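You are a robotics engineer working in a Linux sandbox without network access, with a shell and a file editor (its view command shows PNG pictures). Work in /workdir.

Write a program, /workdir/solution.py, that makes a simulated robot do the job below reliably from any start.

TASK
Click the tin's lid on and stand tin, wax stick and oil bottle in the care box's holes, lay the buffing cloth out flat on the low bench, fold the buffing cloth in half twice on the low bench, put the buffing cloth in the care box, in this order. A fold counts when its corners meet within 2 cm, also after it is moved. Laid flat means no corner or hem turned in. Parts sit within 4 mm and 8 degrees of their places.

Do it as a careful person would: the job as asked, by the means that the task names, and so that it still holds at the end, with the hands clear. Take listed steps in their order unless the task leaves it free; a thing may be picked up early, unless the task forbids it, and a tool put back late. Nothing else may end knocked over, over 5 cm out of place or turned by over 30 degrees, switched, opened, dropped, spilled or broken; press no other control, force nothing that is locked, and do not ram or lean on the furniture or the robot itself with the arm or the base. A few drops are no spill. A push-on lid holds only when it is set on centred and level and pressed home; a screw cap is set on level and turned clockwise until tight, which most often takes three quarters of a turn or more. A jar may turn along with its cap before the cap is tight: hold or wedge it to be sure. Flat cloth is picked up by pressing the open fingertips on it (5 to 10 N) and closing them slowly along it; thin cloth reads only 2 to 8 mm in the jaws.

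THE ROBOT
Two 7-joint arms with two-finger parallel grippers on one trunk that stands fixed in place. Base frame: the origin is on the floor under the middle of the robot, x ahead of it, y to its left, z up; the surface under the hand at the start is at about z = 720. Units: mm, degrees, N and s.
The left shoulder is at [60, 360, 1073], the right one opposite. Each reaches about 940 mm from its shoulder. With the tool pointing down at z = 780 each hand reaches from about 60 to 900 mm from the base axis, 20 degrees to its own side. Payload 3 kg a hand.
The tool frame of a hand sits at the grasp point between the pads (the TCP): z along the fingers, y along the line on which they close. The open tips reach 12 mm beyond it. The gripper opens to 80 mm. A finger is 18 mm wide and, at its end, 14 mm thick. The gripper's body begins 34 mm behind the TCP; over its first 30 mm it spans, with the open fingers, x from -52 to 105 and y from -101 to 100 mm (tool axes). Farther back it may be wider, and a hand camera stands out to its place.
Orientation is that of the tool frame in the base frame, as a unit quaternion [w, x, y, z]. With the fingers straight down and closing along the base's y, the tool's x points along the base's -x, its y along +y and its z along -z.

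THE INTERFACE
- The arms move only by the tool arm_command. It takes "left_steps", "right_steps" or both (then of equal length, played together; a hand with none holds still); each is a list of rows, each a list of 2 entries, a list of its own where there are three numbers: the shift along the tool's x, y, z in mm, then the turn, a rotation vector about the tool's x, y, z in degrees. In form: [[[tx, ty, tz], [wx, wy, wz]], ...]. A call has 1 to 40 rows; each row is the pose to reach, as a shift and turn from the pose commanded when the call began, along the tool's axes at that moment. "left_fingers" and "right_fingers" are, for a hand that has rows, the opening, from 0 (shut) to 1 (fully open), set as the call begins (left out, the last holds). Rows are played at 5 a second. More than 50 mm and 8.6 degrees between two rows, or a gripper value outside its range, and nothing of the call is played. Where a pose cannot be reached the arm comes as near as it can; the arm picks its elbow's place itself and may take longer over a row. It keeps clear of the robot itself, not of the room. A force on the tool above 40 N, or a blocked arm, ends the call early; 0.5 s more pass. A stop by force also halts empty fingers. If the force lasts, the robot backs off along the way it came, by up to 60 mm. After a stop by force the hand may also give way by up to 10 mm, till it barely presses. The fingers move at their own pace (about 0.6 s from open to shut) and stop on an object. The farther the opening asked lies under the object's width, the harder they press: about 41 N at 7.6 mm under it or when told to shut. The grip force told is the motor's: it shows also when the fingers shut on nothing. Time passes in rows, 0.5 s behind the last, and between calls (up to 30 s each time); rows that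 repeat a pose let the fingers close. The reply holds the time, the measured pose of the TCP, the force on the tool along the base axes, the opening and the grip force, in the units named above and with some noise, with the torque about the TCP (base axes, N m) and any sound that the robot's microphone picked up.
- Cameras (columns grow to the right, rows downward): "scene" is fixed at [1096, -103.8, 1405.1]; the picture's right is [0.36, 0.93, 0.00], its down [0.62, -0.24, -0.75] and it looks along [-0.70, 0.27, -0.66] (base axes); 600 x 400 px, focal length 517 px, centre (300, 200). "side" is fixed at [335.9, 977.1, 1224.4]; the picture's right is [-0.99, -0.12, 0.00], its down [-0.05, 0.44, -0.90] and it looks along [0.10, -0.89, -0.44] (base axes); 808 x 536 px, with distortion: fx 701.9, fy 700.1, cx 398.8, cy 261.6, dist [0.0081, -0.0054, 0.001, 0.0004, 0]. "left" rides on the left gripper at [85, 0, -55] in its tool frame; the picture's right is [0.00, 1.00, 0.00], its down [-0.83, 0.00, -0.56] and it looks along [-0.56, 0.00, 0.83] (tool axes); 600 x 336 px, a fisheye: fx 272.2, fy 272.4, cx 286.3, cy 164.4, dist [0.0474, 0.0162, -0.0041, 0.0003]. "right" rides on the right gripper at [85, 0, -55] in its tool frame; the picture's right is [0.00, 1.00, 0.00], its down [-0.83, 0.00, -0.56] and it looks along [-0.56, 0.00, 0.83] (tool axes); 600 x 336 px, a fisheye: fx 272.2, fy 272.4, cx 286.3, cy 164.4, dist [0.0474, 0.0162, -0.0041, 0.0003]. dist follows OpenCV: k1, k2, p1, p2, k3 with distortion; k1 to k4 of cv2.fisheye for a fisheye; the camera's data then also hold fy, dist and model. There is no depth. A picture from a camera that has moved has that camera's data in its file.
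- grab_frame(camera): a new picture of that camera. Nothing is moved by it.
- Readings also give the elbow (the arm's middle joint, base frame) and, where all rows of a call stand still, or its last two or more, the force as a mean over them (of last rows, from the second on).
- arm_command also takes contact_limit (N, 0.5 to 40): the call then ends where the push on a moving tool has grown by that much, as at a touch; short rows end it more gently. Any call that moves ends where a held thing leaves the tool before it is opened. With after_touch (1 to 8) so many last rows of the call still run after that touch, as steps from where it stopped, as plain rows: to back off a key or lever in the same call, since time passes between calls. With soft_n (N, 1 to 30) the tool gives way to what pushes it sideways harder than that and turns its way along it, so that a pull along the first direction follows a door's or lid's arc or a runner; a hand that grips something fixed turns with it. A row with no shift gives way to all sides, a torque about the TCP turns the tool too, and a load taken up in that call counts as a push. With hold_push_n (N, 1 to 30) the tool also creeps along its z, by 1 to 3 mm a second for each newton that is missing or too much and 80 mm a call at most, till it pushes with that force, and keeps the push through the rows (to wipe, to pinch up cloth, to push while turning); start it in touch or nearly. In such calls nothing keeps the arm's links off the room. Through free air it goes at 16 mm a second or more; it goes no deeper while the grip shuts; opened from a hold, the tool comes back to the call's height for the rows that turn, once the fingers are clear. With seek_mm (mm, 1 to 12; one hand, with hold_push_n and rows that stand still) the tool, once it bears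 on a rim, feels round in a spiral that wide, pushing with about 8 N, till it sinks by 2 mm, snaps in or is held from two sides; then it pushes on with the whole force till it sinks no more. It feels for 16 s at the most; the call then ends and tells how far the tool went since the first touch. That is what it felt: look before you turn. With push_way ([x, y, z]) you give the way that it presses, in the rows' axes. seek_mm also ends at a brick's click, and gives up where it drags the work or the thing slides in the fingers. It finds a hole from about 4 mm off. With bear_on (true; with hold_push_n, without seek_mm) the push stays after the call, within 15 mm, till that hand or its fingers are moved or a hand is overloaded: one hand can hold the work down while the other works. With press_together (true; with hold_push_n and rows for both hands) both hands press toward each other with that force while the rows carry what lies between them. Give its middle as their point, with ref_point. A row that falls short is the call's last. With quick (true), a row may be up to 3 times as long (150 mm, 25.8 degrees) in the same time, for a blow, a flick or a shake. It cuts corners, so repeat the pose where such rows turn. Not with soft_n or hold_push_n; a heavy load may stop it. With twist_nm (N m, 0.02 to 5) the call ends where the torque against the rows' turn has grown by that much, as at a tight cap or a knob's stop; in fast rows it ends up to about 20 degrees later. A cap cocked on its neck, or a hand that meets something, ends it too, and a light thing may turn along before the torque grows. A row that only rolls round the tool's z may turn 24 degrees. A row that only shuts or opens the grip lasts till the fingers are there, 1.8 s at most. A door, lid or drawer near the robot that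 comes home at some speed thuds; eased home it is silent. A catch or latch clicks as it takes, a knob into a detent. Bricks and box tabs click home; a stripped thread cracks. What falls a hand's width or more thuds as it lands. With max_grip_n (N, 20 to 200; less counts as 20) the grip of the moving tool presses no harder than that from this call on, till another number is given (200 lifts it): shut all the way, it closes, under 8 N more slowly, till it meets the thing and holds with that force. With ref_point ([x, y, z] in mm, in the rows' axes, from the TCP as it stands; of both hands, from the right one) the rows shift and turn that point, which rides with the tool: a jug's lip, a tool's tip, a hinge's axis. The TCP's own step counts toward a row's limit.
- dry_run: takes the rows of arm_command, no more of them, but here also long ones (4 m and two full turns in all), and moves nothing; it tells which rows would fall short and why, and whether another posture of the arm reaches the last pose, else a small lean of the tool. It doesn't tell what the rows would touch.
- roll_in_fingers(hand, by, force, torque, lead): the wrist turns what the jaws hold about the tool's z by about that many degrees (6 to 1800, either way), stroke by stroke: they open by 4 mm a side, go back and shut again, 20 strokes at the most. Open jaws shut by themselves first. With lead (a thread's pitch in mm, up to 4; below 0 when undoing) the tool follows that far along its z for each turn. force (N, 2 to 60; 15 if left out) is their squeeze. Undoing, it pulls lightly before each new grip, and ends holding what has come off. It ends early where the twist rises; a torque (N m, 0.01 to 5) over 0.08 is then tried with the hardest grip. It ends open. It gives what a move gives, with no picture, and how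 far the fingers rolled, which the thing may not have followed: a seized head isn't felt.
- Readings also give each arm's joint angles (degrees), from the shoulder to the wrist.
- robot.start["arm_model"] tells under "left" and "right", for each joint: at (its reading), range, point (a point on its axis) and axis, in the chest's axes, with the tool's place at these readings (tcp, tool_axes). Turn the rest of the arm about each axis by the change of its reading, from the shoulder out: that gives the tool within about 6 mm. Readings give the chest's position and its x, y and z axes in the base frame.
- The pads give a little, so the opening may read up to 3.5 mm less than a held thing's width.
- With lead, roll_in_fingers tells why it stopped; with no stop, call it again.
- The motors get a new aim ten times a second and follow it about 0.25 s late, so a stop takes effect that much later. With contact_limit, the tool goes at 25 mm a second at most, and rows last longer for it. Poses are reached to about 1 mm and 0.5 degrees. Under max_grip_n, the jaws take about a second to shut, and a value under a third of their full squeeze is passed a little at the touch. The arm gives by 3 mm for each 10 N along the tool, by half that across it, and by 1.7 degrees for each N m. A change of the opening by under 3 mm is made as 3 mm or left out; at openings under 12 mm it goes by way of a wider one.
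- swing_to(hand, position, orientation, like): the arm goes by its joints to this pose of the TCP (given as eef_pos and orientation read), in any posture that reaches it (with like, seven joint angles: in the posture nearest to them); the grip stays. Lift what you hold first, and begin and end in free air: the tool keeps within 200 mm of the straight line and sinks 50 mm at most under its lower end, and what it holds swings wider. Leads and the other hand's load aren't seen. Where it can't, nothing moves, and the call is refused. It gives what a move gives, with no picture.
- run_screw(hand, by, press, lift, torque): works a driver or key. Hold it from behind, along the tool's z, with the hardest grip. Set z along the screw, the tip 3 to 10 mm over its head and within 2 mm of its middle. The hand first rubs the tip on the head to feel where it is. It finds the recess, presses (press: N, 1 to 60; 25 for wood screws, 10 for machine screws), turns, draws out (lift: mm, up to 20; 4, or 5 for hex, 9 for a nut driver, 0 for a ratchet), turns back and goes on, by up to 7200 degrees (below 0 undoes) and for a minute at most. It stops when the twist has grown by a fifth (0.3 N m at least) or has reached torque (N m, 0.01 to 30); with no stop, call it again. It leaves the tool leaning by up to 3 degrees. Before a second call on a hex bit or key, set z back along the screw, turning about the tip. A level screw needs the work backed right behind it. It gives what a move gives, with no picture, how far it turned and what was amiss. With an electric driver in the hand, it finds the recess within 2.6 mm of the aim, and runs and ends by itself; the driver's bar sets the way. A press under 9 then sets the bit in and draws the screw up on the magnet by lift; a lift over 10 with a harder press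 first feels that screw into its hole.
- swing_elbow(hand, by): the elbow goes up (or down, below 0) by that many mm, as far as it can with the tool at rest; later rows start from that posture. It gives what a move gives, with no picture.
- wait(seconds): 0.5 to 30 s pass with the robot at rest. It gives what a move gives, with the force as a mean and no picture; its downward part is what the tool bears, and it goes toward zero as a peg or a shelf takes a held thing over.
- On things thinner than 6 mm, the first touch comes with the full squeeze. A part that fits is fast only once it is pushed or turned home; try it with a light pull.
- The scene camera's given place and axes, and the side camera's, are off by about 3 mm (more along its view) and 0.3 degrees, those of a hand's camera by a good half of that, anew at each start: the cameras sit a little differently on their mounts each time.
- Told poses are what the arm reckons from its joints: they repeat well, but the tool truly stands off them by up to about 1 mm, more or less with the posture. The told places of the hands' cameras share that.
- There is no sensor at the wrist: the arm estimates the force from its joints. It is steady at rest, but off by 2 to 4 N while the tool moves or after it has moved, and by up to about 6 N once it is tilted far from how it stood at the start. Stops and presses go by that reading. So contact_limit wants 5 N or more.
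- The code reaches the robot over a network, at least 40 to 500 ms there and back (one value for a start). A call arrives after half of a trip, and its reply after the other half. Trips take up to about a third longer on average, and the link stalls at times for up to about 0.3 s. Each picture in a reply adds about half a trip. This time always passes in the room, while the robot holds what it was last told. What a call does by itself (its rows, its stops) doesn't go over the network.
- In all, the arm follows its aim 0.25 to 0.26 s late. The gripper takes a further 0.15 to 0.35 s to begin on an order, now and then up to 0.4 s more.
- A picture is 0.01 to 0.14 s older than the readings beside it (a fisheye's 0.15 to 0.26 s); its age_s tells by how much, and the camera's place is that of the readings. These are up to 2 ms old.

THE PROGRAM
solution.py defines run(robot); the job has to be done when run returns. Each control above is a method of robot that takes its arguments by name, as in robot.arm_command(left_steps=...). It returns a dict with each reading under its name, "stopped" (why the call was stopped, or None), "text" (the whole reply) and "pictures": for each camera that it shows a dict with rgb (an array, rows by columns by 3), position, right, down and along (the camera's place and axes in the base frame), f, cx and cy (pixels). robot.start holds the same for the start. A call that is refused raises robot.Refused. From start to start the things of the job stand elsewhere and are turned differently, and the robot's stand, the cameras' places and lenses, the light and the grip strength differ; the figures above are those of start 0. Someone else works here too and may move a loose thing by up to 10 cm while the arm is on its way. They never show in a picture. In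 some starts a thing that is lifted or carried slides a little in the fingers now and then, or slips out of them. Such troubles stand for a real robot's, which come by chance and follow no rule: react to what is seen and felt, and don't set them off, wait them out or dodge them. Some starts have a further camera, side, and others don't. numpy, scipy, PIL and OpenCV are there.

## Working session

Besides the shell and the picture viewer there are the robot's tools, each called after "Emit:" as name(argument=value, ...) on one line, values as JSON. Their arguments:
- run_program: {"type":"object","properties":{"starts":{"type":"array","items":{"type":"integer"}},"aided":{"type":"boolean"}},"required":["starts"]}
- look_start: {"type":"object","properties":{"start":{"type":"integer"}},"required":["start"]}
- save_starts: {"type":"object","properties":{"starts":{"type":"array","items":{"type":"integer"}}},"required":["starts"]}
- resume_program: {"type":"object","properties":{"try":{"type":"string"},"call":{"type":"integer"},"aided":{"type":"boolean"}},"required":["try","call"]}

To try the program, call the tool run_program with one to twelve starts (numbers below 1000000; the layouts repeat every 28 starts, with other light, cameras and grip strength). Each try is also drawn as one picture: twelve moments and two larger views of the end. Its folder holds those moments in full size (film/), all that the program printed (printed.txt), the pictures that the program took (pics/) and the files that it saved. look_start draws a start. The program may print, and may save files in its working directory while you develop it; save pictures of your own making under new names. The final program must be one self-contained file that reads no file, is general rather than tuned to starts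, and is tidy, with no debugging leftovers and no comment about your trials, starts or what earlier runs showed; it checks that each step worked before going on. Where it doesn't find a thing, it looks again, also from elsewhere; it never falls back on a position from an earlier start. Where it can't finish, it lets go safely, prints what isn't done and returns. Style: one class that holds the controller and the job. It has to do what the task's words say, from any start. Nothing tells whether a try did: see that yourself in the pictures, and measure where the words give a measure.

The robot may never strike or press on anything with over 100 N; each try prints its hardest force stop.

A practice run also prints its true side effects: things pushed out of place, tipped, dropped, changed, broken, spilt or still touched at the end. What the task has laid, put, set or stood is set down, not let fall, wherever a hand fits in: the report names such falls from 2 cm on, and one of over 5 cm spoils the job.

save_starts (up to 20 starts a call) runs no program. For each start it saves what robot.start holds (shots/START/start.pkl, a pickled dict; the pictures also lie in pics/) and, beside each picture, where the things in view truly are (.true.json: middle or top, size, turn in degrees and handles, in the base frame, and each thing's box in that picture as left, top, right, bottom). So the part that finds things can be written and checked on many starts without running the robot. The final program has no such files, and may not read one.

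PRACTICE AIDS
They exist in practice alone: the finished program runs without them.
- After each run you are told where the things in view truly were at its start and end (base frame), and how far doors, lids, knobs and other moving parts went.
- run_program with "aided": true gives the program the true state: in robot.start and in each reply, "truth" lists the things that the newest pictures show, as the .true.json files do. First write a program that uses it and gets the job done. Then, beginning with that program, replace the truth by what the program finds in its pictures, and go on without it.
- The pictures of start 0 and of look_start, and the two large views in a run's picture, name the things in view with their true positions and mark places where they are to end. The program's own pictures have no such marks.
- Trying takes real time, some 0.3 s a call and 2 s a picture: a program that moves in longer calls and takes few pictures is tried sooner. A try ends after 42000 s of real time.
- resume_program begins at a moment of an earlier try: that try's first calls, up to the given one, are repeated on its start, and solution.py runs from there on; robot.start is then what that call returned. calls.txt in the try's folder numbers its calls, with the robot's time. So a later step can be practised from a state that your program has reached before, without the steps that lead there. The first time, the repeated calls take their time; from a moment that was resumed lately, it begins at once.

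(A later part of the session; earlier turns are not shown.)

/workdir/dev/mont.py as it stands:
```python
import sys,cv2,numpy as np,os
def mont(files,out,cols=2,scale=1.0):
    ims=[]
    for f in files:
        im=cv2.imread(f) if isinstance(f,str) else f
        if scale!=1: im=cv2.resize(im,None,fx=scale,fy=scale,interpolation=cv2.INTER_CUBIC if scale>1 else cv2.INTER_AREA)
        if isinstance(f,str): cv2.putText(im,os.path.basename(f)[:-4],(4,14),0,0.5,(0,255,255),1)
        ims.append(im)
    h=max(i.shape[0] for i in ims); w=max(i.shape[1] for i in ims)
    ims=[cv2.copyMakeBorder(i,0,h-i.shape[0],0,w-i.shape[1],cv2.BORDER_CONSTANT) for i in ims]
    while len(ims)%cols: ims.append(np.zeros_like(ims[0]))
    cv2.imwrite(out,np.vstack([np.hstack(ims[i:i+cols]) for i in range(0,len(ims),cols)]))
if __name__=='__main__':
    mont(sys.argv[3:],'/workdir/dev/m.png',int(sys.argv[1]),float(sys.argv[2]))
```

Emit:
run_program(starts=[0,5,6], aided=true)

```text
start 0: the program ran to its end; ended at 38 s after 17 calls; force stops 0; side effects: none; picture: runs/005_start0/film.png
truly, at the start (base frame, mm): polish tin middle [378.0, 172.0, 754.0], turned -50.0 degrees; wax stick middle [545.0, 138.0, 768.0], turned -82.0 degrees; oil bottle middle [600.0, 138.0, 783.0], turned -90.0 degrees; polish lid middle [488.0, 138.0, 743.0], turned -90.0 degrees; buffing cloth middle [473.0, 325.0, 741.0], its own corners [[433.0, 428.0, 721.0], [475.0, 312.0, 721.0], [546.0, 234.0, 721.0], [396.0, 324.0, 721.0]], 22% lying open; low bench top [633.0, 340.0, 720.0], turned -90.0 degrees; care box top [500.0, -119.0, 743.0], turned -90.0 degrees; care box middle [500.0, -80.0, 757.0], turned -90.0 degrees; care kit board middle [500.0, -30.0, 735.0], turned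 -90.0 degrees
truly, at the end (base frame, mm): polish tin middle [378.0, 172.0, 754.0], turned -50.0 degrees; wax stick middle [545.0, 138.0, 768.0], turned -82.0 degrees; oil bottle middle [600.0, 138.0, 783.0], turned -90.0 degrees; polish lid middle [488.0, 138.0, 743.0], turned -90.0 degrees; buffing cloth middle [621.0, 385.0, 734.0], its own corners [[574.0, 480.0, 721.0], [516.0, 334.0, 725.0], [515.0, 383.0, 721.0], [581.0, 403.0, 737.0]], 24% lying open; low bench top [633.0, 340.0, 720.0], turned -90.0 degrees; care box top [500.0, -119.0, 743.0], turned -90.0 degrees; care box middle [500.0, -80.0, 757.0], turned -90.0 degrees; care kit board middle [500.0, -30.0, 735.0], turned -90.0 degrees
.4, -2.7] open 3.0 g 15.6 J [-6.1, -2.6, 8.3, 153.9, 1.2, 28.6, 1.2] stop None
    cloth [[445.0, 394.0, 721.0], [479.0, 299.0, 721.0], [535.0, 254.0, 721.0], [406.0, 361.0, 792.0]] top 913.0 open 0.15
  left t=18.9 real=29.9 n=14 at [ 549.8  400.5 1198.1] err [-0.2  0.5 -1.9] ang 0.23 F [-0.8, -0.2, 0.5] open 3.0 g 16.6 J [-8.3, -12.8, 3.1, 114.0, 0.9, 78.8, -5.3] stop None
    cloth [[522.0, 455.0, 1031.0], [524.0, 366.0, 991.0], [597.0, 377.0, 969.0], [482.0, 422.0, 1103.0]] top 1223.0 open 0.13
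  grab side real=4.9
    cloth [[521.0, 452.0, 1031.0], [524.0, 364.0, 992.0], [599.0, 374.0, 970.0], [485.0, 423.0, 1103.0]] top 1223.0 open 0.13
  left t=21.3 real=17.2 n=5 at [ 549.8  400.4 1198.1] err [-0.2  0.4 -1.9] ang 0.23 F [-1.0, -0.3, 0.6] open 3.0 g 16.6 J [-8.3, -12.8, 3.1, 114.0, 0.9, 78.7, -5.3] stop None
    cloth [[521.0, 453.0, 1032.0], [523.0, 366.0, 992.0], [599.0, 374.0, 969.0], [484.0, 423.0, 1103.0]] top 1223.0 open 0.13
  grab side real=4.2
    cloth [[521.0, 454.0, 1031.0], [523.0, 365.0, 992.0], [599.0, 374.0, 969.0], [483.0, 422.0, 1103.0]] top 1223.0 open 0.13
  grab left real=5.6
  left t=25.3 real=21.2 n=10 at [ 379.7  400.4 1097.5] err [-0.3  0.4 -2.5] ang 0.23 F [1.0, 0.2, 0.2] open 3.0 g 16.5 J [-8.3, -42.9, 1.0, 153.2, 0.6, 69.6, -7.7] stop None
    cloth [[368.0, 455.0, 925.0], [356.0, 369.0, 886.0], [429.0, 375.0, 867.0], [308.0, 424.0, 1004.0]] top 1122.0 open 0.13
  left t=27.2 real=15.7 n=5 at [379.3 400.8 998.3] err [-0.7  0.8 -1.7] ang 0.23 F [0.1, -0.6, -0.8] open 3.0 g 16.2 J [-8.1, -36.0, 1.0, 164.1, 0.5, 51.9, -7.6] stop None
    cloth [[368.0, 457.0, 826.0], [358.0, 363.0, 787.0], [426.0, 378.0, 768.0], [311.0, 425.0, 904.0]] top 1023.0 open 0.13
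  left t=32.0 real=40.0 n=20 at [680.6 400.3 744.2] err [ 0.6  0.3 -0.8] ang 0.26 F [-2.9, 1.4, 4.4] open 3.0 g 16.4 J [-5.4, 43.1, 1.6, 108.1, -2.6, 28.8, -1.8] stop None
    cloth [[575.0, 480.0, 721.0], [517.0, 334.0, 725.0], [514.0, 381.0, 721.0], [579.0, 403.0, 738.0]] top 770.0 open 0.23
  left t=34.7 real=19.8 n=5 at [679.5 400.7 743.4] err [-0.5  0.7 -1.6] ang 0.16 F [-0.9, 2.1, -0.2] open 80.0 g 0.1 J [-5.7, 43.1, 1.9, 108.3, -2.5, 28.5, -2.1] stop None
  left t=36.9 real=10.5 n=7 at [ 598.9  400.5 1004.2] err [-0.8  0.5 -2.7] ang 0.55 F [-0.1, 0.9, -1.7] open 80.0 g 0.1 J [-4.8, 23.7, 1.5, 93.8, -2.5, 96.0, -2.9] stop None
  grab left real=1.9
    cloth [[574.0, 480.0, 721.0], [516.0, 334.0, 725.0], [515.0, 383.0, 721.0], [581.0, 403.0, 737.0]] top 771.0 open 0.24

start 5: the program ran to its end; ended at 29 s after 17 calls; force stops 0; side effects: none; picture: runs/005_start5/film.png
truly, at the start (base frame, mm): polish tin middle [360.0, 38.0, 754.0], turned -90.0 degrees; wax stick middle [495.0, 38.0, 768.0], turned -82.0 degrees; oil bottle middle [550.0, 38.0, 783.0], turned -90.0 degrees; polish lid middle [438.0, 38.0, 743.0], turned -90.0 degrees; buffing cloth middle [526.0, 285.0, 745.0], its own corners [[498.0, 404.0, 721.0], [531.0, 267.0, 721.0], [600.0, 194.0, 723.0], [431.0, 278.0, 721.0]], 19% lying open; low bench top [583.0, 240.0, 720.0], turned -90.0 degrees; care box top [450.0, -219.0, 743.0], turned -90.0 degrees; care box middle [450.0, -180.0, 757.0], turned -90.0 degrees; care kit board middle [450.0, -130.0, 735.0], turned -90.0 degrees
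truly, at the end (base frame, mm): polish tin middle [360.0, 38.0, 754.0], turned -90.0 degrees; wax stick middle [495.0, 38.0, 768.0], turned -82.0 degrees; oil bottle middle [550.0, 38.0, 783.0], turned -90.0 degrees; polish lid middle [438.0, 38.0, 743.0], turned -90.0 degrees; buffing cloth middle [629.0, 298.0, 733.0], its own corners [[613.0, 388.0, 721.0], [518.0, 363.0, 723.0], [502.0, 275.0, 721.0], [574.0, 222.0, 729.0]], 27% lying open; low bench top [583.0, 240.0, 720.0], turned -90.0 degrees; care box top [450.0, -219.0, 743.0], turned -90.0 degrees; care box middle [450.0, -180.0, 757.0], turned -90.0 degrees; care kit board middle [450.0, -130.0, 735.0], turned -90.0 degrees
truly, parts that move: first castor wheel turns from 0 (shut) to 360 (open) degrees: -0 at the start, -0 to -0 on the way, -0 at the end
-3.5] ang 0.60 F [0.1, 0.5, -0.6] open 3.6 g 34.9 J [3.3, 5.6, 3.3, 143.2, -0.7, 31.3, 7.2] stop None
    cloth [[591.0, 364.0, 749.0], [554.0, 291.0, 721.0], [600.0, 161.0, 721.0], [447.0, 303.0, 767.0]] top 901.0 open 0.18
  left t=14.5 real=24.9 n=14 at [ 550.9  301.3 1196.7] err [ 0.9  1.3 -3.3] ang 0.53 F [0.6, 0.8, 0.2] open 3.6 g 35.2 J [3.3, -12.2, 3.2, 113.6, 0.7, 78.6, 6.2] stop None
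    cloth [[602.0, 355.0, 1055.0], [552.0, 329.0, 976.0], [639.0, 274.0, 942.0], [473.0, 294.0, 1077.0]] top 1211.0 open 0.12
  grab side real=2.5
    cloth [[602.0, 355.0, 1055.0], [551.0, 329.0, 976.0], [639.0, 273.0, 942.0], [473.0, 294.0, 1077.0]] top 1211.0 open 0.12
  left t=16.1 real=13.0 n=5 at [ 550.9  301.3 1196.7] err [ 0.9  1.3 -3.3] ang 0.53 F [0.7, 0.7, 0.3] open 3.6 g 34.8 J [3.3, -12.2, 3.2, 113.6, 0.7, 78.6, 6.2] stop None
    cloth [[602.0, 355.0, 1055.0], [553.0, 329.0, 976.0], [638.0, 273.0, 943.0], [473.0, 294.0, 1077.0]] top 1211.0 open 0.12
  grab side real=1.9
    cloth [[602.0, 355.0, 1055.0], [553.0, 329.0, 976.0], [638.0, 273.0, 943.0], [473.0, 294.0, 1077.0]] top 1211.0 open 0.12
  grab left real=2.1
  left t=18.8 real=20.8 n=10 at [ 380.8  301.5 1098.1] err [ 0.8  1.5 -1.9] ang 0.49 F [1.8, 0.9, -0.3] open 3.6 g 34.8 J [5.4, -42.1, 4.4, 152.6, 3.1, 69.6, 7.5] stop None
    cloth [[433.0, 351.0, 955.0], [387.0, 324.0, 873.0], [454.0, 288.0, 841.0], [301.0, 288.0, 980.0]] top 1113.0 open 0.1
  left t=20.4 real=13.3 n=5 at [379.3 300.4 997.1] err [-0.7  0.4 -2.9] ang 0.38 F [-0.6, 0.3, 0.3] open 3.6 g 35.1 J [5.6, -35.3, 5.3, 163.7, 3.8, 51.6, 7.6] stop None
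    cloth [[432.0, 350.0, 855.0], [385.0, 323.0, 772.0], [459.0, 290.0, 742.0], [300.0, 290.0, 879.0]] top 1012.0 open 0.1
  left t=24.9 real=39.9 n=20 at [678.4 299.8 741.2] err [-1.6 -0.2 -3.8] ang 0.49 F [-0.5, -0.1, 2.4] open 3.6 g 34.6 J [2.9, 43.5, 2.5, 107.8, -3.6, 28.8, 8.0] stop None
    cloth [[612.0, 385.0, 721.0], [520.0, 357.0, 723.0], [500.0, 274.0, 721.0], [585.0, 229.0, 740.0]] top 780.0 open 0.23
  left t=27.1 real=16.4 n=5 at [678.4 300.1 740.8] err [-1.6  0.1 -4.2] ang 0.49 F [0.1, 0.3, 0.3] open 79.8 g 0.0 J [2.9, 43.5, 2.5, 107.8, -3.6, 28.9, 7.9] stop None
  left t=29.0 real=12.5 n=7 at [ 599.   300.3 1003.4] err [-0.7  0.3 -3.5] ang 0.36 F [-0.1, 0.2, -0.2] open 80.1 g 0.1 J [0.9, 24.4, 5.1, 93.0, 1.3, 96.5, 5.6] stop None
  grab left real=1.7
    cloth [[613.0, 388.0, 721.0], [518.0, 363.0, 723.0], [502.0, 275.0, 721.0], [574.0, 222.0, 729.0]] top 767.0 open 0.27

start 6: the program ran to its end; ended at 34 s after 17 calls; force stops 0; side effects: none; picture: runs/005_start6/film.png
truly, at the start (base frame, mm): polish tin middle [396.0, 135.0, 754.0], turned 100.0 degrees; wax stick middle [545.0, 88.0, 768.0], turned -82.0 degrees; oil bottle middle [600.0, 88.0, 783.0], turned -90.0 degrees; polish lid middle [488.0, 88.0, 743.0], turned -90.0 degrees; buffing cloth middle [485.0, 311.0, 738.0], its own corners [[448.0, 430.0, 721.0], [479.0, 294.0, 721.0], [560.0, 192.0, 721.0], [391.0, 324.0, 721.0]], 25% lying open; low bench top [633.0, 290.0, 720.0], turned -90.0 degrees; care box top [500.0, -169.0, 743.0], turned -90.0 degrees; care box middle [500.0, -130.0, 757.0], turned -90.0 degrees; care kit board middle [500.0, -80.0, 735.0], turned -90.0 degrees
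truly, at the end (base frame, mm): polish tin middle [396.0, 135.0, 754.0], turned 100.0 degrees; wax stick middle [545.0, 88.0, 768.0], turned -82.0 degrees; oil bottle middle [600.0, 88.0, 783.0], turned -90.0 degrees; polish lid middle [488.0, 88.0, 743.0], turned -90.0 degrees; buffing cloth middle [543.0, 323.0, 732.0], its own corners [[525.0, 364.0, 722.0], [451.0, 298.0, 725.0], [367.0, 363.0, 738.0], [629.0, 396.0, 721.0]], 28% lying open; low bench top [633.0, 290.0, 720.0], turned -90.0 degrees; care box top [500.0, -169.0, 743.0], turned -90.0 degrees; care box middle [500.0, -130.0, 757.0], turned -90.0 degrees; care kit board middle [500.0, -80.0, 735.0], turned -90.0 degrees
ang 0.11 F [-0.1, 0.9, -0.3] open 2.6 g 3.5 J [-0.7, -0.4, 4.6, 151.7, -0.1, 28.8, 3.7] stop None
    cloth [[450.0, 427.0, 727.0], [479.0, 296.0, 721.0], [560.0, 192.0, 721.0], [451.0, 375.0, 825.0]] top 895.0 open 0.19
  left t=17.5 real=26.7 n=14 at [ 549.2  350.4 1197.3] err [-0.8  0.4 -2.7] ang 0.16 F [0.0, -0.9, 0.0] open 2.6 g 3.9 J [-1.6, -13.1, 2.5, 114.5, 0.5, 78.6, 0.4] stop None
    cloth [[520.0, 369.0, 1009.0], [575.0, 290.0, 839.0], [476.0, 325.0, 854.0], [574.0, 383.0, 1158.0]] top 1206.0 open 0.1
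  grab side real=3.3
    cloth [[521.0, 366.0, 1008.0], [586.0, 301.0, 838.0], [479.0, 323.0, 853.0], [572.0, 387.0, 1159.0]] top 1206.0 open 0.1
  left t=19.4 real=9.5 n=5 at [ 549.2  350.4 1197.3] err [-0.8  0.4 -2.7] ang 0.16 F [0.0, -1.0, 0.0] open 2.6 g 3.5 J [-1.6, -13.1, 2.5, 114.6, 0.5, 78.6, 0.4] stop None
    cloth [[521.0, 367.0, 1008.0], [576.0, 299.0, 838.0], [478.0, 322.0, 854.0], [569.0, 389.0, 1156.0]] top 1206.0 open 0.1
  grab side real=2.1
    cloth [[521.0, 368.0, 1008.0], [574.0, 297.0, 838.0], [478.0, 324.0, 854.0], [571.0, 388.0, 1156.0]] top 1206.0 open 0.1
  grab left real=3.3
  left t=22.5 real=18.5 n=10 at [ 379.1  349.5 1096.5] err [-0.9 -0.5 -3.5] ang 0.16 F [0.8, 0.8, -2.3] open 2.6 g 3.4 J [-0.7, -43.4, 2.2, 153.6, 1.6, 69.8, 0.2] stop None
    cloth [[348.0, 355.0, 908.0], [426.0, 290.0, 739.0], [311.0, 316.0, 753.0], [401.0, 378.0, 1051.0]] top 1105.0 open 0.11
  left t=24.1 real=11.0 n=5 at [379.5 349.6 996.7] err [-0.5 -0.4 -3.3] ang 0.16 F [0.0, -0.6, 0.7] open 2.6 g 4.2 J [-0.5, -36.4, 2.6, 164.5, 1.9, 52.0, 0.2] stop None
    cloth [[347.0, 367.0, 809.0], [409.0, 297.0, 721.0], [304.0, 326.0, 721.0], [391.0, 394.0, 950.0]] top 1004.0 open 0.12
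  left t=28.8 real=36.5 n=20 at [679.5 351.  742.1] err [-0.5  1.  -2.9] ang 0.26 F [-1.3, -1.7, 1.9] open 2.6 g 3.5 J [-0.8, 43.2, 1.6, 108.2, -2.4, 28.8, 2.2] stop None
    cloth [[523.0, 364.0, 723.0], [451.0, 298.0, 725.0], [366.0, 358.0, 740.0], [626.0, 403.0, 721.0]] top 759.0 open 0.27
  left t=31.2 real=17.6 n=5 at [679.2 351.3 741.6] err [-0.8  1.3 -3.4] ang 0.63 F [-0.6, -1.3, 0.5] open 79.8 g 0.2 J [-0.7, 43.2, 1.5, 108.4, -2.3, 28.6, 2.6] stop None
  left t=33.3 real=8.2 n=7 at [ 599.   350.9 1003. ] err [-0.7  0.9 -3.9] ang 0.26 F [-0.4, 1.9, -1.1] open 79.8 g 0.1 J [-1.4, 23.7, 2.5, 94.0, -0.1, 96.2, 1.4] stop None
  grab left real=1.8
    cloth [[525.0, 364.0, 722.0], [451.0, 298.0, 725.0], [367.0, 363.0, 738.0], [629.0, 396.0, 721.0]] top 761.0 open 0.28
```

```bash
cd /workdir; ls -la --time-style=full-iso runs/; cut -c1-330 runs/*_start5/printed.txt
```

```text
total 28
drwxr-xr-x 7 agent agent 4096 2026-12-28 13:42:22.809633415 +0000 .
drwxr-xr-x 7 agent agent 4096 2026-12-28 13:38:33.150348083 +0000 ..
drwxr-xr-x 3 agent agent 4096 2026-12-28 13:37:51.403466757 +0000 003_start4
drwxr-xr-x 4 agent agent 4096 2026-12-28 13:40:19.719460421 +0000 004_start0
drwxr-xr-x 4 agent agent 4096 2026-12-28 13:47:41.235441559 +0000 005_start0
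drwxr-xr-x 4 agent agent 4096 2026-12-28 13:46:41.591444107 +0000 005_start5
drwxr-xr-x 4 agent agent 4096 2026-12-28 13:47:27.143442161 +0000 005_start6
    cloth [[498.0, 404.0, 721.0], [531.0, 267.0, 721.0], [600.0, 194.0, 723.0], [431.0, 278.0, 721.0]] top 790.0 open 0.19
  left t=1.8 real=4.4 n=6 at [525.3 305.2 850.3] err [-0.7  0.2  0.3] ang 0.11 F [0.5, 0.8, 0.4] open 48.1 g 0.0 J [3.3, 10.9, 3.2, 143.6, -1.4, 25.5, 7.7] stop None
  left t=3.1 real=8.0 n=4 at [526.  304.9 741.9] err [ 0.  -0.1 -0.1] ang 0.00 F [0.5, 0.4, 0.9] open 48.1 g 0.0 J [4.7, 29.0, 1.4, 139.7, -3.4, 11.3, 9.3] stop None
  left t=4.9 real=18.4 n=6 at [526.5 304.9 739.3] err [ 0.5 -0.1 -2.7] ang 0.26 F [0.1, 1.5, 7.1] open 48.1 g 0.0 J [4.8, 29.5, 1.3, 139.5, -3.4, 10.8, 9.4] stop None
  left t=9.3 real=50.4 n=8 at [527.5 304.9 739.8] err [1.  0.  0.5] ang 0.16 F [1.7, 0.5, 7.1] open 3.6 g 35.3 J [5.0, 29.5, 1.2, 139.5, -3.5, 10.8, 9.4] stop None
clock: 9.3
left_eef_pos: [527.5, 304.9, 739.8]
left_orientation: [0.003, -0.001, 1.0, 0.001]
left_contact_force: [1.7, 0.5, 7.1]
left_mean force: [1.5, 0.34, 7.2]
left_torque: [0.03, 0.13, 0.03]
left_opening: 3.6
left_grasp_force: 35.3
left_joint angles: [5.0, 29.5, 1.2, 139.5, -3.5, 10.8, 9.4]
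left_elbow: [286.0, 339.0, 1307.9]
right_eef_pos: [480.9, -63.0, 1017.0]
right_orientation: [-0.001, 0.0, 1.0, 0.0]
right_contact_force: [-0.2, -0.5, 0.3]
right_mean force: [-0.25, -0.41, 0.25]
right_torque: [0.13, -0.03, -0.12]
right_opening: 80.1
right_grasp_force: 0.1
right_joint angles: [30.1, -1.9,
    cloth [[480.0, 383.0, 740.0], [533.0, 271.0, 721.0], [602.0, 184.0, 724.0], [426.0, 271.0, 721.0]] top 778.0 open 0.19
  grab left real=2.8
  left t=11.1 real=14.7 n=6 at [526.8 305.7 886.3] err [-0.7  0.8 -3.5] ang 0.60 F [0.1, 0.5, -0.6] open 3.6 g 34.9 J [3.3, 5.6, 3.3, 143.2, -0.7, 31.3, 7.2] stop None
    cloth [[591.0, 364.0, 749.0], [554.0, 291.0, 721.0], [600.0, 161.0, 721.0], [447.0, 303.0, 767.0]] top 901.0 open 0.18
  left t=14.5 real=24.9 n=14 at [ 550.9  301.3 1196.7] err [ 0.9  1.3 -3.3] ang 0.53 F [0.6, 0.8, 0.2] open 3.6 g 35.2 J [3.3, -12.2, 3.2, 113.6, 0.7, 78.6, 6.2] stop None
    cloth [[602.0, 355.0, 1055.0], [552.0, 329.0, 976.0], [639.0, 274.0, 942.0], [473.0, 294.0, 1077.0]] top 1211.0 open 0.12
  grab side real=2.5
    cloth [[602.0, 355.0, 1055.0], [551.0, 329.0, 976.0], [639.0, 273.0, 942.0], [473.0, 294.0, 1077.0]] top 1211.0 open 0.12
  left t=16.1 real=13.0 n=5 at [ 550.9  301.3 1196.7] err [ 0.9  1.3 -3.3] ang 0.53 F [0.7, 0.7, 0.3] open 3.6 g 34.8 J [3.3, -12.2, 3.2, 113.6, 0.7, 78.6, 6.2] stop None
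    cloth [[602.0, 355.0, 1055.0], [553.0, 329.0, 976.0], [638.0, 273.0, 943.0], [473.0, 294.0, 1077.0]] top 1211.0 open 0.12
  grab side real=1.9
    cloth [[602.0, 355.0, 1055.0], [553.0, 329.0, 976.0], [638.0, 273.0, 943.0], [473.0, 294.0, 1077.0]] top 1211.0 open 0.12
  grab left real=2.1
  left t=18.8 real=20.8 n=10 at [ 380.8  301.5 1098.1] err [ 0.8  1.5 -1.9] ang 0.49 F [1.8, 0.9, -0.3] open 3.6 g 34.8 J [5.4, -42.1, 4.4, 152.6, 3.1, 69.6, 7.5] stop None
    cloth [[433.0, 351.0, 955.0], [387.0, 324.0, 873.0], [454.0, 288.0, 841.0], [301.0, 288.0, 980.0]] top 1113.0 open 0.1
  left t=20.4 real=13.3 n=5 at [379.3 300.4 997.1] err [-0.7  0.4 -2.9] ang 0.38 F [-0.6, 0.3, 0.3] open 3.6 g 35.1 J [5.6, -35.3, 5.3, 163.7, 3.8, 51.6, 7.6] stop None
    cloth [[432.0, 350.0, 855.0], [385.0, 323.0, 772.0], [459.0, 290.0, 742.0], [300.0, 290.0, 879.0]] top 1012.0 open 0.1
  left t=24.9 real=39.9 n=20 at [678.4 299.8 741.2] err [-1.6 -0.2 -3.8] ang 0.49 F [-0.5, -0.1, 2.4] open 3.6 g 34.6 J [2.9, 43.5, 2.5, 107.8, -3.6, 28.8, 8.0] stop None
    cloth [[612.0, 385.0, 721.0], [520.0, 357.0, 723.0], [500.0, 274.0, 721.0], [585.0, 229.0, 740.0]] top 780.0 open 0.23
  left t=27.1 real=16.4 n=5 at [678.4 300.1 740.8] err [-1.6  0.1 -4.2] ang 0.49 F [0.1, 0.3, 0.3] open 79.8 g 0.0 J [2.9, 43.5, 2.5, 107.8, -3.6, 28.9, 7.9] stop None
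  left t=29.0 real=12.5 n=7 at [ 599.   300.3 1003.4] err [-0.7  0.3 -3.5] ang 0.36 F [-0.1, 0.2, -0.2] open 80.1 g 0.1 J [0.9, 24.4, 5.1, 93.0, 1.3, 96.5, 5.6] stop None
  grab left real=1.7
    cloth [[613.0, 388.0, 721.0], [518.0, 363.0, 723.0], [502.0, 275.0, 721.0], [574.0, 222.0, 729.0]] top 767.0 open 0.27
```

```bash
cd /workdir; ls runs/005_start6/pics; python3 dev/mont.py 3 0.8 $(for s in 0 5 6; do ls runs/005_start$s/pics/*side.png | tail -1; done) $(for s in 0 5 6; do ls runs/005_start$s/pics/*left.png | tail -2 | head -1; done)
```

```text
000_left.json
000_left.png
000_right.json
000_right.png
000_scene.json
000_scene.png
000_side.json
000_side.png
006_left.json
006_left.png
010_side.json
010_side.png
012_side.json
012_side.png
013_left.json
013_left.png
021_left.json
021_left.png
```

View /workdir/dev/m.png

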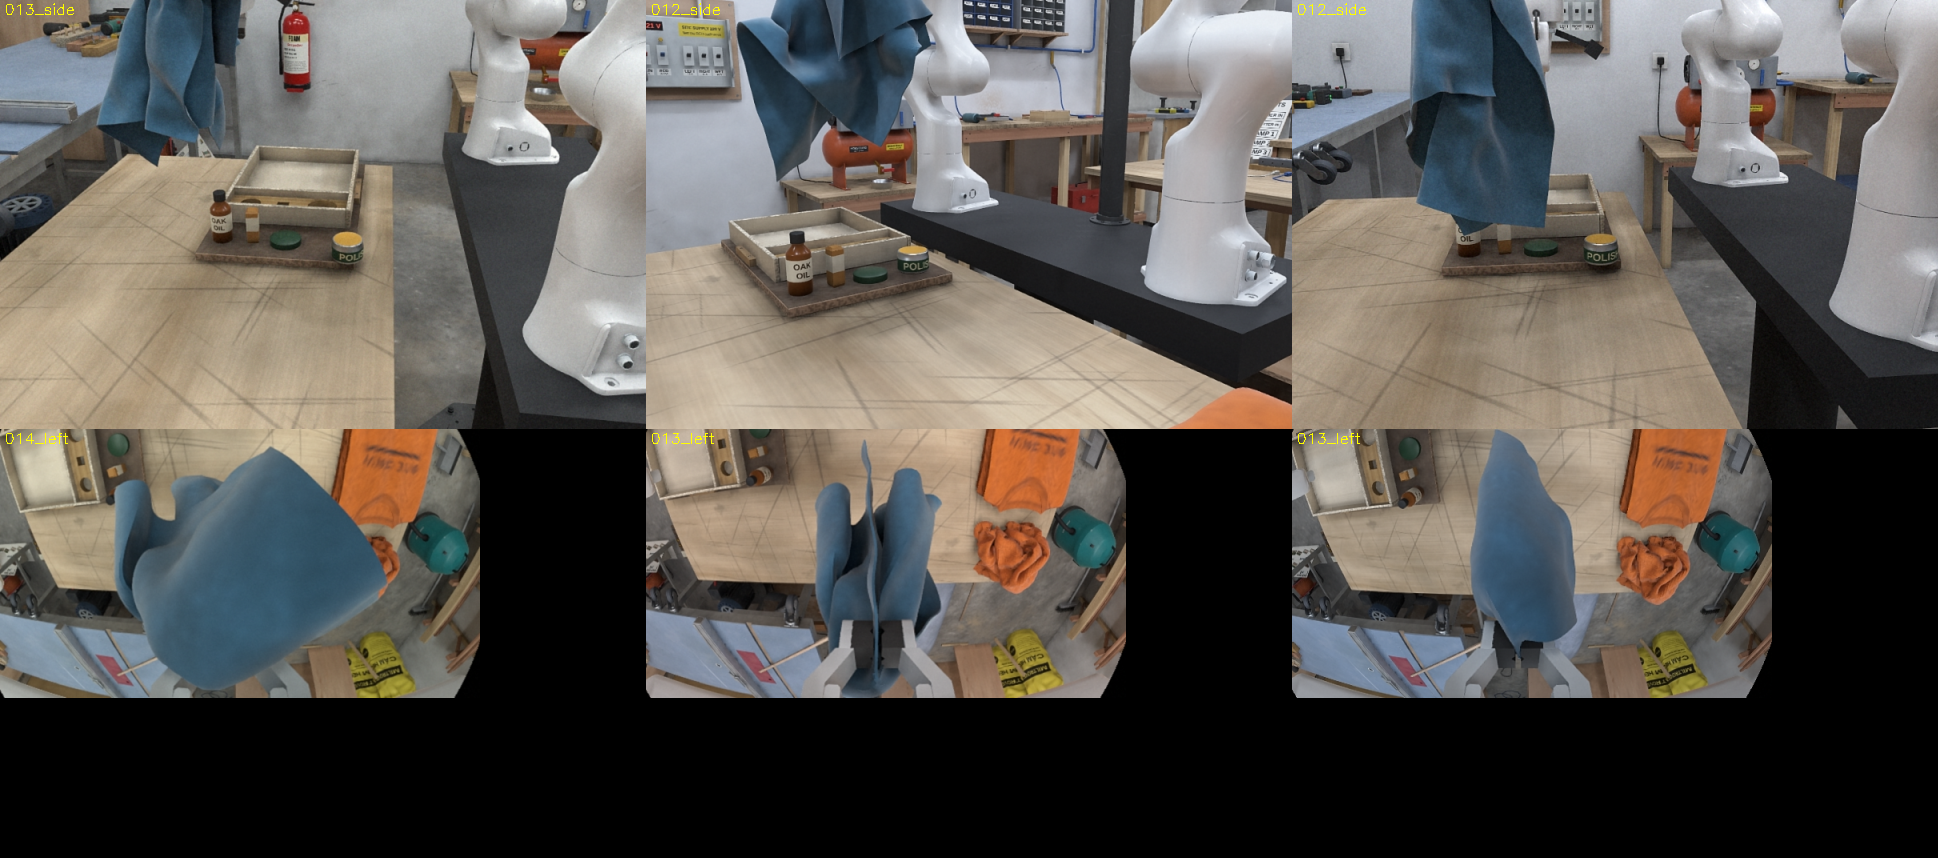

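```bash
cd /workdir; cat > dev/kin.py <<'E'
import numpy as np, pickle
from scipy.spatial.transform import Rotation as Rot
d=pickle.load(open('/workdir/shots/0/start.pkl','rb'))
CH=np.array([0,0,1073.0])
DOWN = np.diag([-1.0, 1.0, -1.0])
def rz(d): return Rot.from_euler('z', d, degrees=True).as_matrix()
def ry(d): return Rot.from_euler('y', d, degrees=True).as_matrix()
def rx(d): return Rot.from_euler('x', d, degrees=True).as_matrix()
def rod(a,t):
    K=np.array([[0,-a[2],a[1]],[a[2],0,-a[0]],[-a[1],a[0],0]]); return np.eye(3)+np.sin(t)*K+(1-np.cos(t))*K@K
class Arm:
    def __init__(s,h):
        m=d['arm_model'][h]; s.q0=np.array(m['at']); s.lim=np.array(m['range']); s.P=np.array(m['point']); s.A=np.array(m['axis']); s.A/=np.linalg.norm(s.A,axis=1)[:,None]
        s.tcp=np.array(m['tcp']); s.R0=Rot.from_matrix(np.array(m['tool_axes']).T).as_matrix()
    def fk(s,q):
        R=np.eye(3); t=np.zeros(3); P=[];A=[]
        for i in range(7):
            p=R@s.P[i]+t; a=R@s.A[i]; P.append(p+CH);A.append(a)
            Q=rod(a,np.radians(q[i]-s.q0[i])); R=Q@R; t=Q@(t-p)+p
        return R@s.tcp+t+CH,R@s.R0,np.array(P),np.array(A)
    def ik(s,p,R,q,it=60,w=0.02):
        q=np.array(q,float)
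        mid=s.lim.mean(1); half=(s.lim[:,1]-s.lim[:,0])/2
        for k in range(it):
            p0,R0,P,A=s.fk(q)
            e=np.r_[p-p0,200*Rot.from_matrix(R@R0.T).as_rotvec()]
            if k>3 and np.linalg.norm(e)<0.1: break
            J=np.vstack([np.cross(A,p0-P).T,200*A.T])
            u=(q-mid)/half
            W=np.diag(np.clip(1-u**8,0.01,1))
            Ji=W@J.T@np.linalg.inv(J@W@J.T+100*np.eye(6))
            dq=Ji@e+(np.eye(7)-Ji@J)@(-w*u**5)*(k<it-15)
            dq*=min(1,0.2/max(np.abs(dq).max(),1e-9))
            q=np.clip(q+np.degrees(dq),s.lim[:,0],s.lim[:,1])
        p0,R0,P,A=s.fk(q)
        return q,np.linalg.norm(p-p0),np.degrees(Rot.from_matrix(R@R0.T).magnitude())
    def move(s,q,p,R,verbose=True,name=''):
        p=np.array(p,float); p0,R0,_,_=s.fk(q); rv=Rot.from_matrix(R0.T@R).as_rotvec()
        n=int(max(np.linalg.norm(p-p0)/40,np.degrees(np.linalg.norm(rv))/8))+1; worst=0; zmin=1e9
        for t in np.arange(1,n+1)/n:
            q,e,a=s.ik(p0+(p-p0)*t,R0@Rot.from_rotvec(rv*t).as_matrix(),q,it=25); worst=max(worst,e+a*3); zmin=min(zmin,s.fk(q)[2][3:,2].min())
        P=s.fk(q)[2]
        if verbose: print(name,'q',q.round().astype(int),'err %.1f %.1f worst %.1f'%(e,a,worst),'elbow',P[3].round(),'wrist',P[4].round(),'zmin %.0f'%zmin,'marg %.0f'%min((q-s.lim[:,0]).min(),(s.lim[:,1]-q).min()))
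        return q
def frame(z,x):
    z=np.array(z,float); z/=np.linalg.norm(z); x=np.array(x,float); x-=z*(x@z); x/=np.linalg.norm(x)
    return np.column_stack([x,np.cross(z,x),z])
L=Arm('left');Rr=Arm('right')
if __name__=='__main__':
    print(L.fk([4.8, 29.5, 1.3, 139.5, -3.4, 10.8, 9.4])[0], Rr.fk([49.4, 20.5, 5.3, 124.8, -3.3, 34.8, 57.1])[0])
    def hz(az,el=0): return [np.cos(np.radians(az))*np.cos(np.radians(el)),np.sin(np.radians(az))*np.cos(np.radians(el)),np.sin(np.radians(el))]
    for az in (30,45,60,90):
      for nm,x in (('camup',[0,0,1]),('camdown',[0,0,-1])):
        q=Rr.move(Rr.q0,[500,200,1000],frame(hz(az),x),name=f'R az{az} {nm}')
        q=Rr.move(q,[500,200,1450],frame(hz(az),x),name=f'   high')
    for az in (-10,-45,-60,-90):
      for nm,x in (('camup',[0,0,1]),('camdown',[0,0,-1])):
        q=L.move(L.q0,[600,100,1000],frame(hz(az),x),name=f'L az{az} {nm}')
E
python3 dev/kin.py
cat > dev/cam.py <<'E'
import numpy as np, cv2, json
def load(f):
    p=json.load(open(f[:-4]+'.json'))
    p={k:(np.array(v) if isinstance(v,list) else v) for k,v in p.items()}
    p['rgb']=cv2.imread(f)[:,:,::-1].copy(); return p
def project(p,X):
    X=np.asarray(X,float); c=(X-p['position'])@np.array([p['right'],p['down'],p['along']]).T
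    if p.get('model')=='fisheye':
        r=np.hypot(c[...,0],c[...,1])+1e-9; t=np.arctan2(r,c[...,2]); k=p['dist']
        s=t*(1+k[0]*t**2+k[1]*t**4+k[2]*t**6+k[3]*t**8)/r
    else: s=1/c[...,2]
    return np.stack([p['cx']+p['f']*c[...,0]*s,p['cy']+p.get('fy',p['f'])*c[...,1]*s],-1)
def ortho(p,x0,x1,y0,y1,z,res=1.0):
    xs=np.arange(x0,x1,res); ys=np.arange(y0,y1,res)
    X=np.stack(list(np.meshgrid(xs,ys,indexing='ij'))+[np.full((len(xs),len(ys)),z)],-1)
    uv=project(p,X).astype(np.float32)
    return cv2.remap(p['rgb'],uv[...,0],uv[...,1],cv2.INTER_CUBIC)
E
python3 - <<'E'
import sys; sys.path.insert(0,'/workdir/dev')
from cam import *
for f,lo in (('runs/005_start0/pics/022_left.png',.24),('runs/005_start5/pics/021_left.png',.27),('runs/005_start6/pics/021_left.png',.28)):
    import glob
    f=sorted(glob.glob(f.rsplit('/',1)[0]+'/*left.png'))[-1]
    p=load(f); o=ortho(p,300,800,100,600,728); hsv=cv2.cvtColor(o,cv2.COLOR_RGB2HSV)
    m=(hsv[...,0]>90)&(hsv[...,0]<115)&(hsv[...,1]>60); print(m.sum(),np.sqrt(m.sum()/lo))
E
```

```text
[527.2246474  304.82351697 739.62263943] [384.32845456  99.48313139 865.11551666]
R az30 camup q [123  99 -87  99 164   5 117] err 25.7 4.3 worst 38.5 elbow [ -42.  -54. 1020.] wrist [ 275.  175. 1000.] zmin 1000 marg 0
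   high q [ 86  30 -37  47 136 -33  58] err 0.1 0.0 worst 0.1 elbow [ 125. -147. 1312.] wrist [ 283.  161. 1497.] zmin 1041 marg 0
R az30 camdown q [  -8   58   71  121 -164   74  119] err 7.2 4.2 worst 19.8 elbow [ 350. -321. 1219.] wrist [ 357.   34. 1051.] zmin 1000 marg 0
   high q [ -16   46  106   92 -128   58   78] err 0.0 0.0 worst 0.1 elbow [ 286. -343. 1308.] wrist [ 364.   22. 1432.] zmin 1037 marg 36
R az45 camup q [-22  99  85 118 164  51 -89] err 7.2 4.9 worst 28.5 elbow [ 379. -400. 1016.] wrist [417.  -9. 998.] zmin 998 marg 0
   high q [  42   99  164  109  164   83 -165] err 266.2 23.3 worst 350.1 elbow [ 286. -126. 1102.] wrist [ 226.  -36. 1479.] zmin 1021 marg 0
R az45 camdown q [ -14   58   73  119 -164   54  119] err 15.7 12.6 worst 53.6 elbow [ 351. -349. 1220.] wrist [ 400.    8. 1065.] zmin 1005 marg 0
   high q [ -20   47  104   91 -123   36   73] err 0.0 0.0 worst 0.1 elbow [ 292. -359. 1303.] wrist [ 413.   -6. 1425.] zmin 1042 marg 41
R az60 camup q [  5  33  47 116 163  46 -12] err 0.0 0.0 worst 0.1 elbow [ 273. -281. 1308.] wrist [ 413.   11. 1086.] zmin 1000 marg 1
   high q [36  6 25 84 95  0 82] err 0.0 0.0 worst 3.6 elbow [ 129. -268. 1379.] wrist [ 321.   64. 1462.] zmin 1037 marg 33
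R az60 camdown q [-11  99  85 120 -10 -33 -92] err 41.0 15.9 worst 112.7 elbow [ 381. -341. 1017.] wrist [ 334.   48. 1006.] zmin 995 marg 0
   high q [-14  17  80  98  21 -13 -37] err 0.0 0.0 worst 24.9 elbow [ 182. -307. 1371.] wrist [ 350.   47. 1380.] zmin 1031 marg 20
R az90 camup q [ 17  31  28 111 118  55  27] err 0.0 0.0 worst 0.0 elbow [ 263. -258. 1308.] wrist [ 460.   -7. 1079.] zmin 1000 marg 46
   high q [16  6 31 86 88 42 88] err 0.0 0.0 worst 0.0 elbow [ 149. -289. 1379.] wrist [ 412.   -7. 1453.] zmin 1038 marg 31
R az90 camdown q [  -2   40   51  110  111   44 -158] err 0.0 0.0 worst 0.1 elbow [ 304. -303. 1282.] wrist [ 467.   -7. 1082.] zmin 1000 marg 51
   high q [ -8  10  60  86  83  38 -92] err 0.0 0.0 worst 0.0 elbow [ 164. -302. 1377.] wrist [ 412.   -7. 1452.] zmin 1038 marg 71
L az-10 camup q [-61  99  80 143 164  72 -91] err 4.8 2.7 worst 30.2 elbow [ 280.  593. 1009.] wrist [412. 223. 996.] zmin 996 marg 0
L az-10 camdown q [108  99 -81 144  11 -33  94] err 31.7 13.7 worst 97.2 elbow [  43.   40. 1011.] wrist [ 400.  204. 1005.] zmin 1002 marg 0
L az-45 camup q [  5   9  14 140 150  61  13] err 0.0 0.0 worst 0.0 elbow [ 188.  329. 1372.] wrist [ 439.  232. 1086.] zmin 1000 marg 14
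L az-45 camdown q [  34    9  -15  140  151   64 -163] err 0.0 0.0 worst 0.1 elbow [ 180.  305. 1372.] wrist [ 436.  229. 1084.] zmin 1000 marg 13
L az-60 camup q [  1  12  13 136 128  67  23] err 0.0 0.0 worst 0.0 elbow [ 206.  339. 1364.] wrist [ 467.  262. 1081.] zmin 1000 marg 36
L az-60 camdown q [  28   12  -15  137  130   71 -155] err 0.0 0.0 worst 0.0 elbow [ 198.  309. 1365.] wrist [ 464.  260. 1079.] zmin 1000 marg 34
L az-90 camup q [ -5  23  13 121  92  82  36] err 0.0 0.0 worst 0.0 elbow [ 259.  361. 1332.] wrist [ 549.  307. 1071.] zmin 1000 marg 53
L az-90 camdown q [  16   23  -10  121   97   89 -144] err 0.0 0.0 worst 0.0 elbow [ 255.  321. 1332.] wrist [ 548.  307. 1071.] zmin 1000 marg 53
29381 349.88688648380827
31501 341.5704471560301
33747 347.167106736799
```

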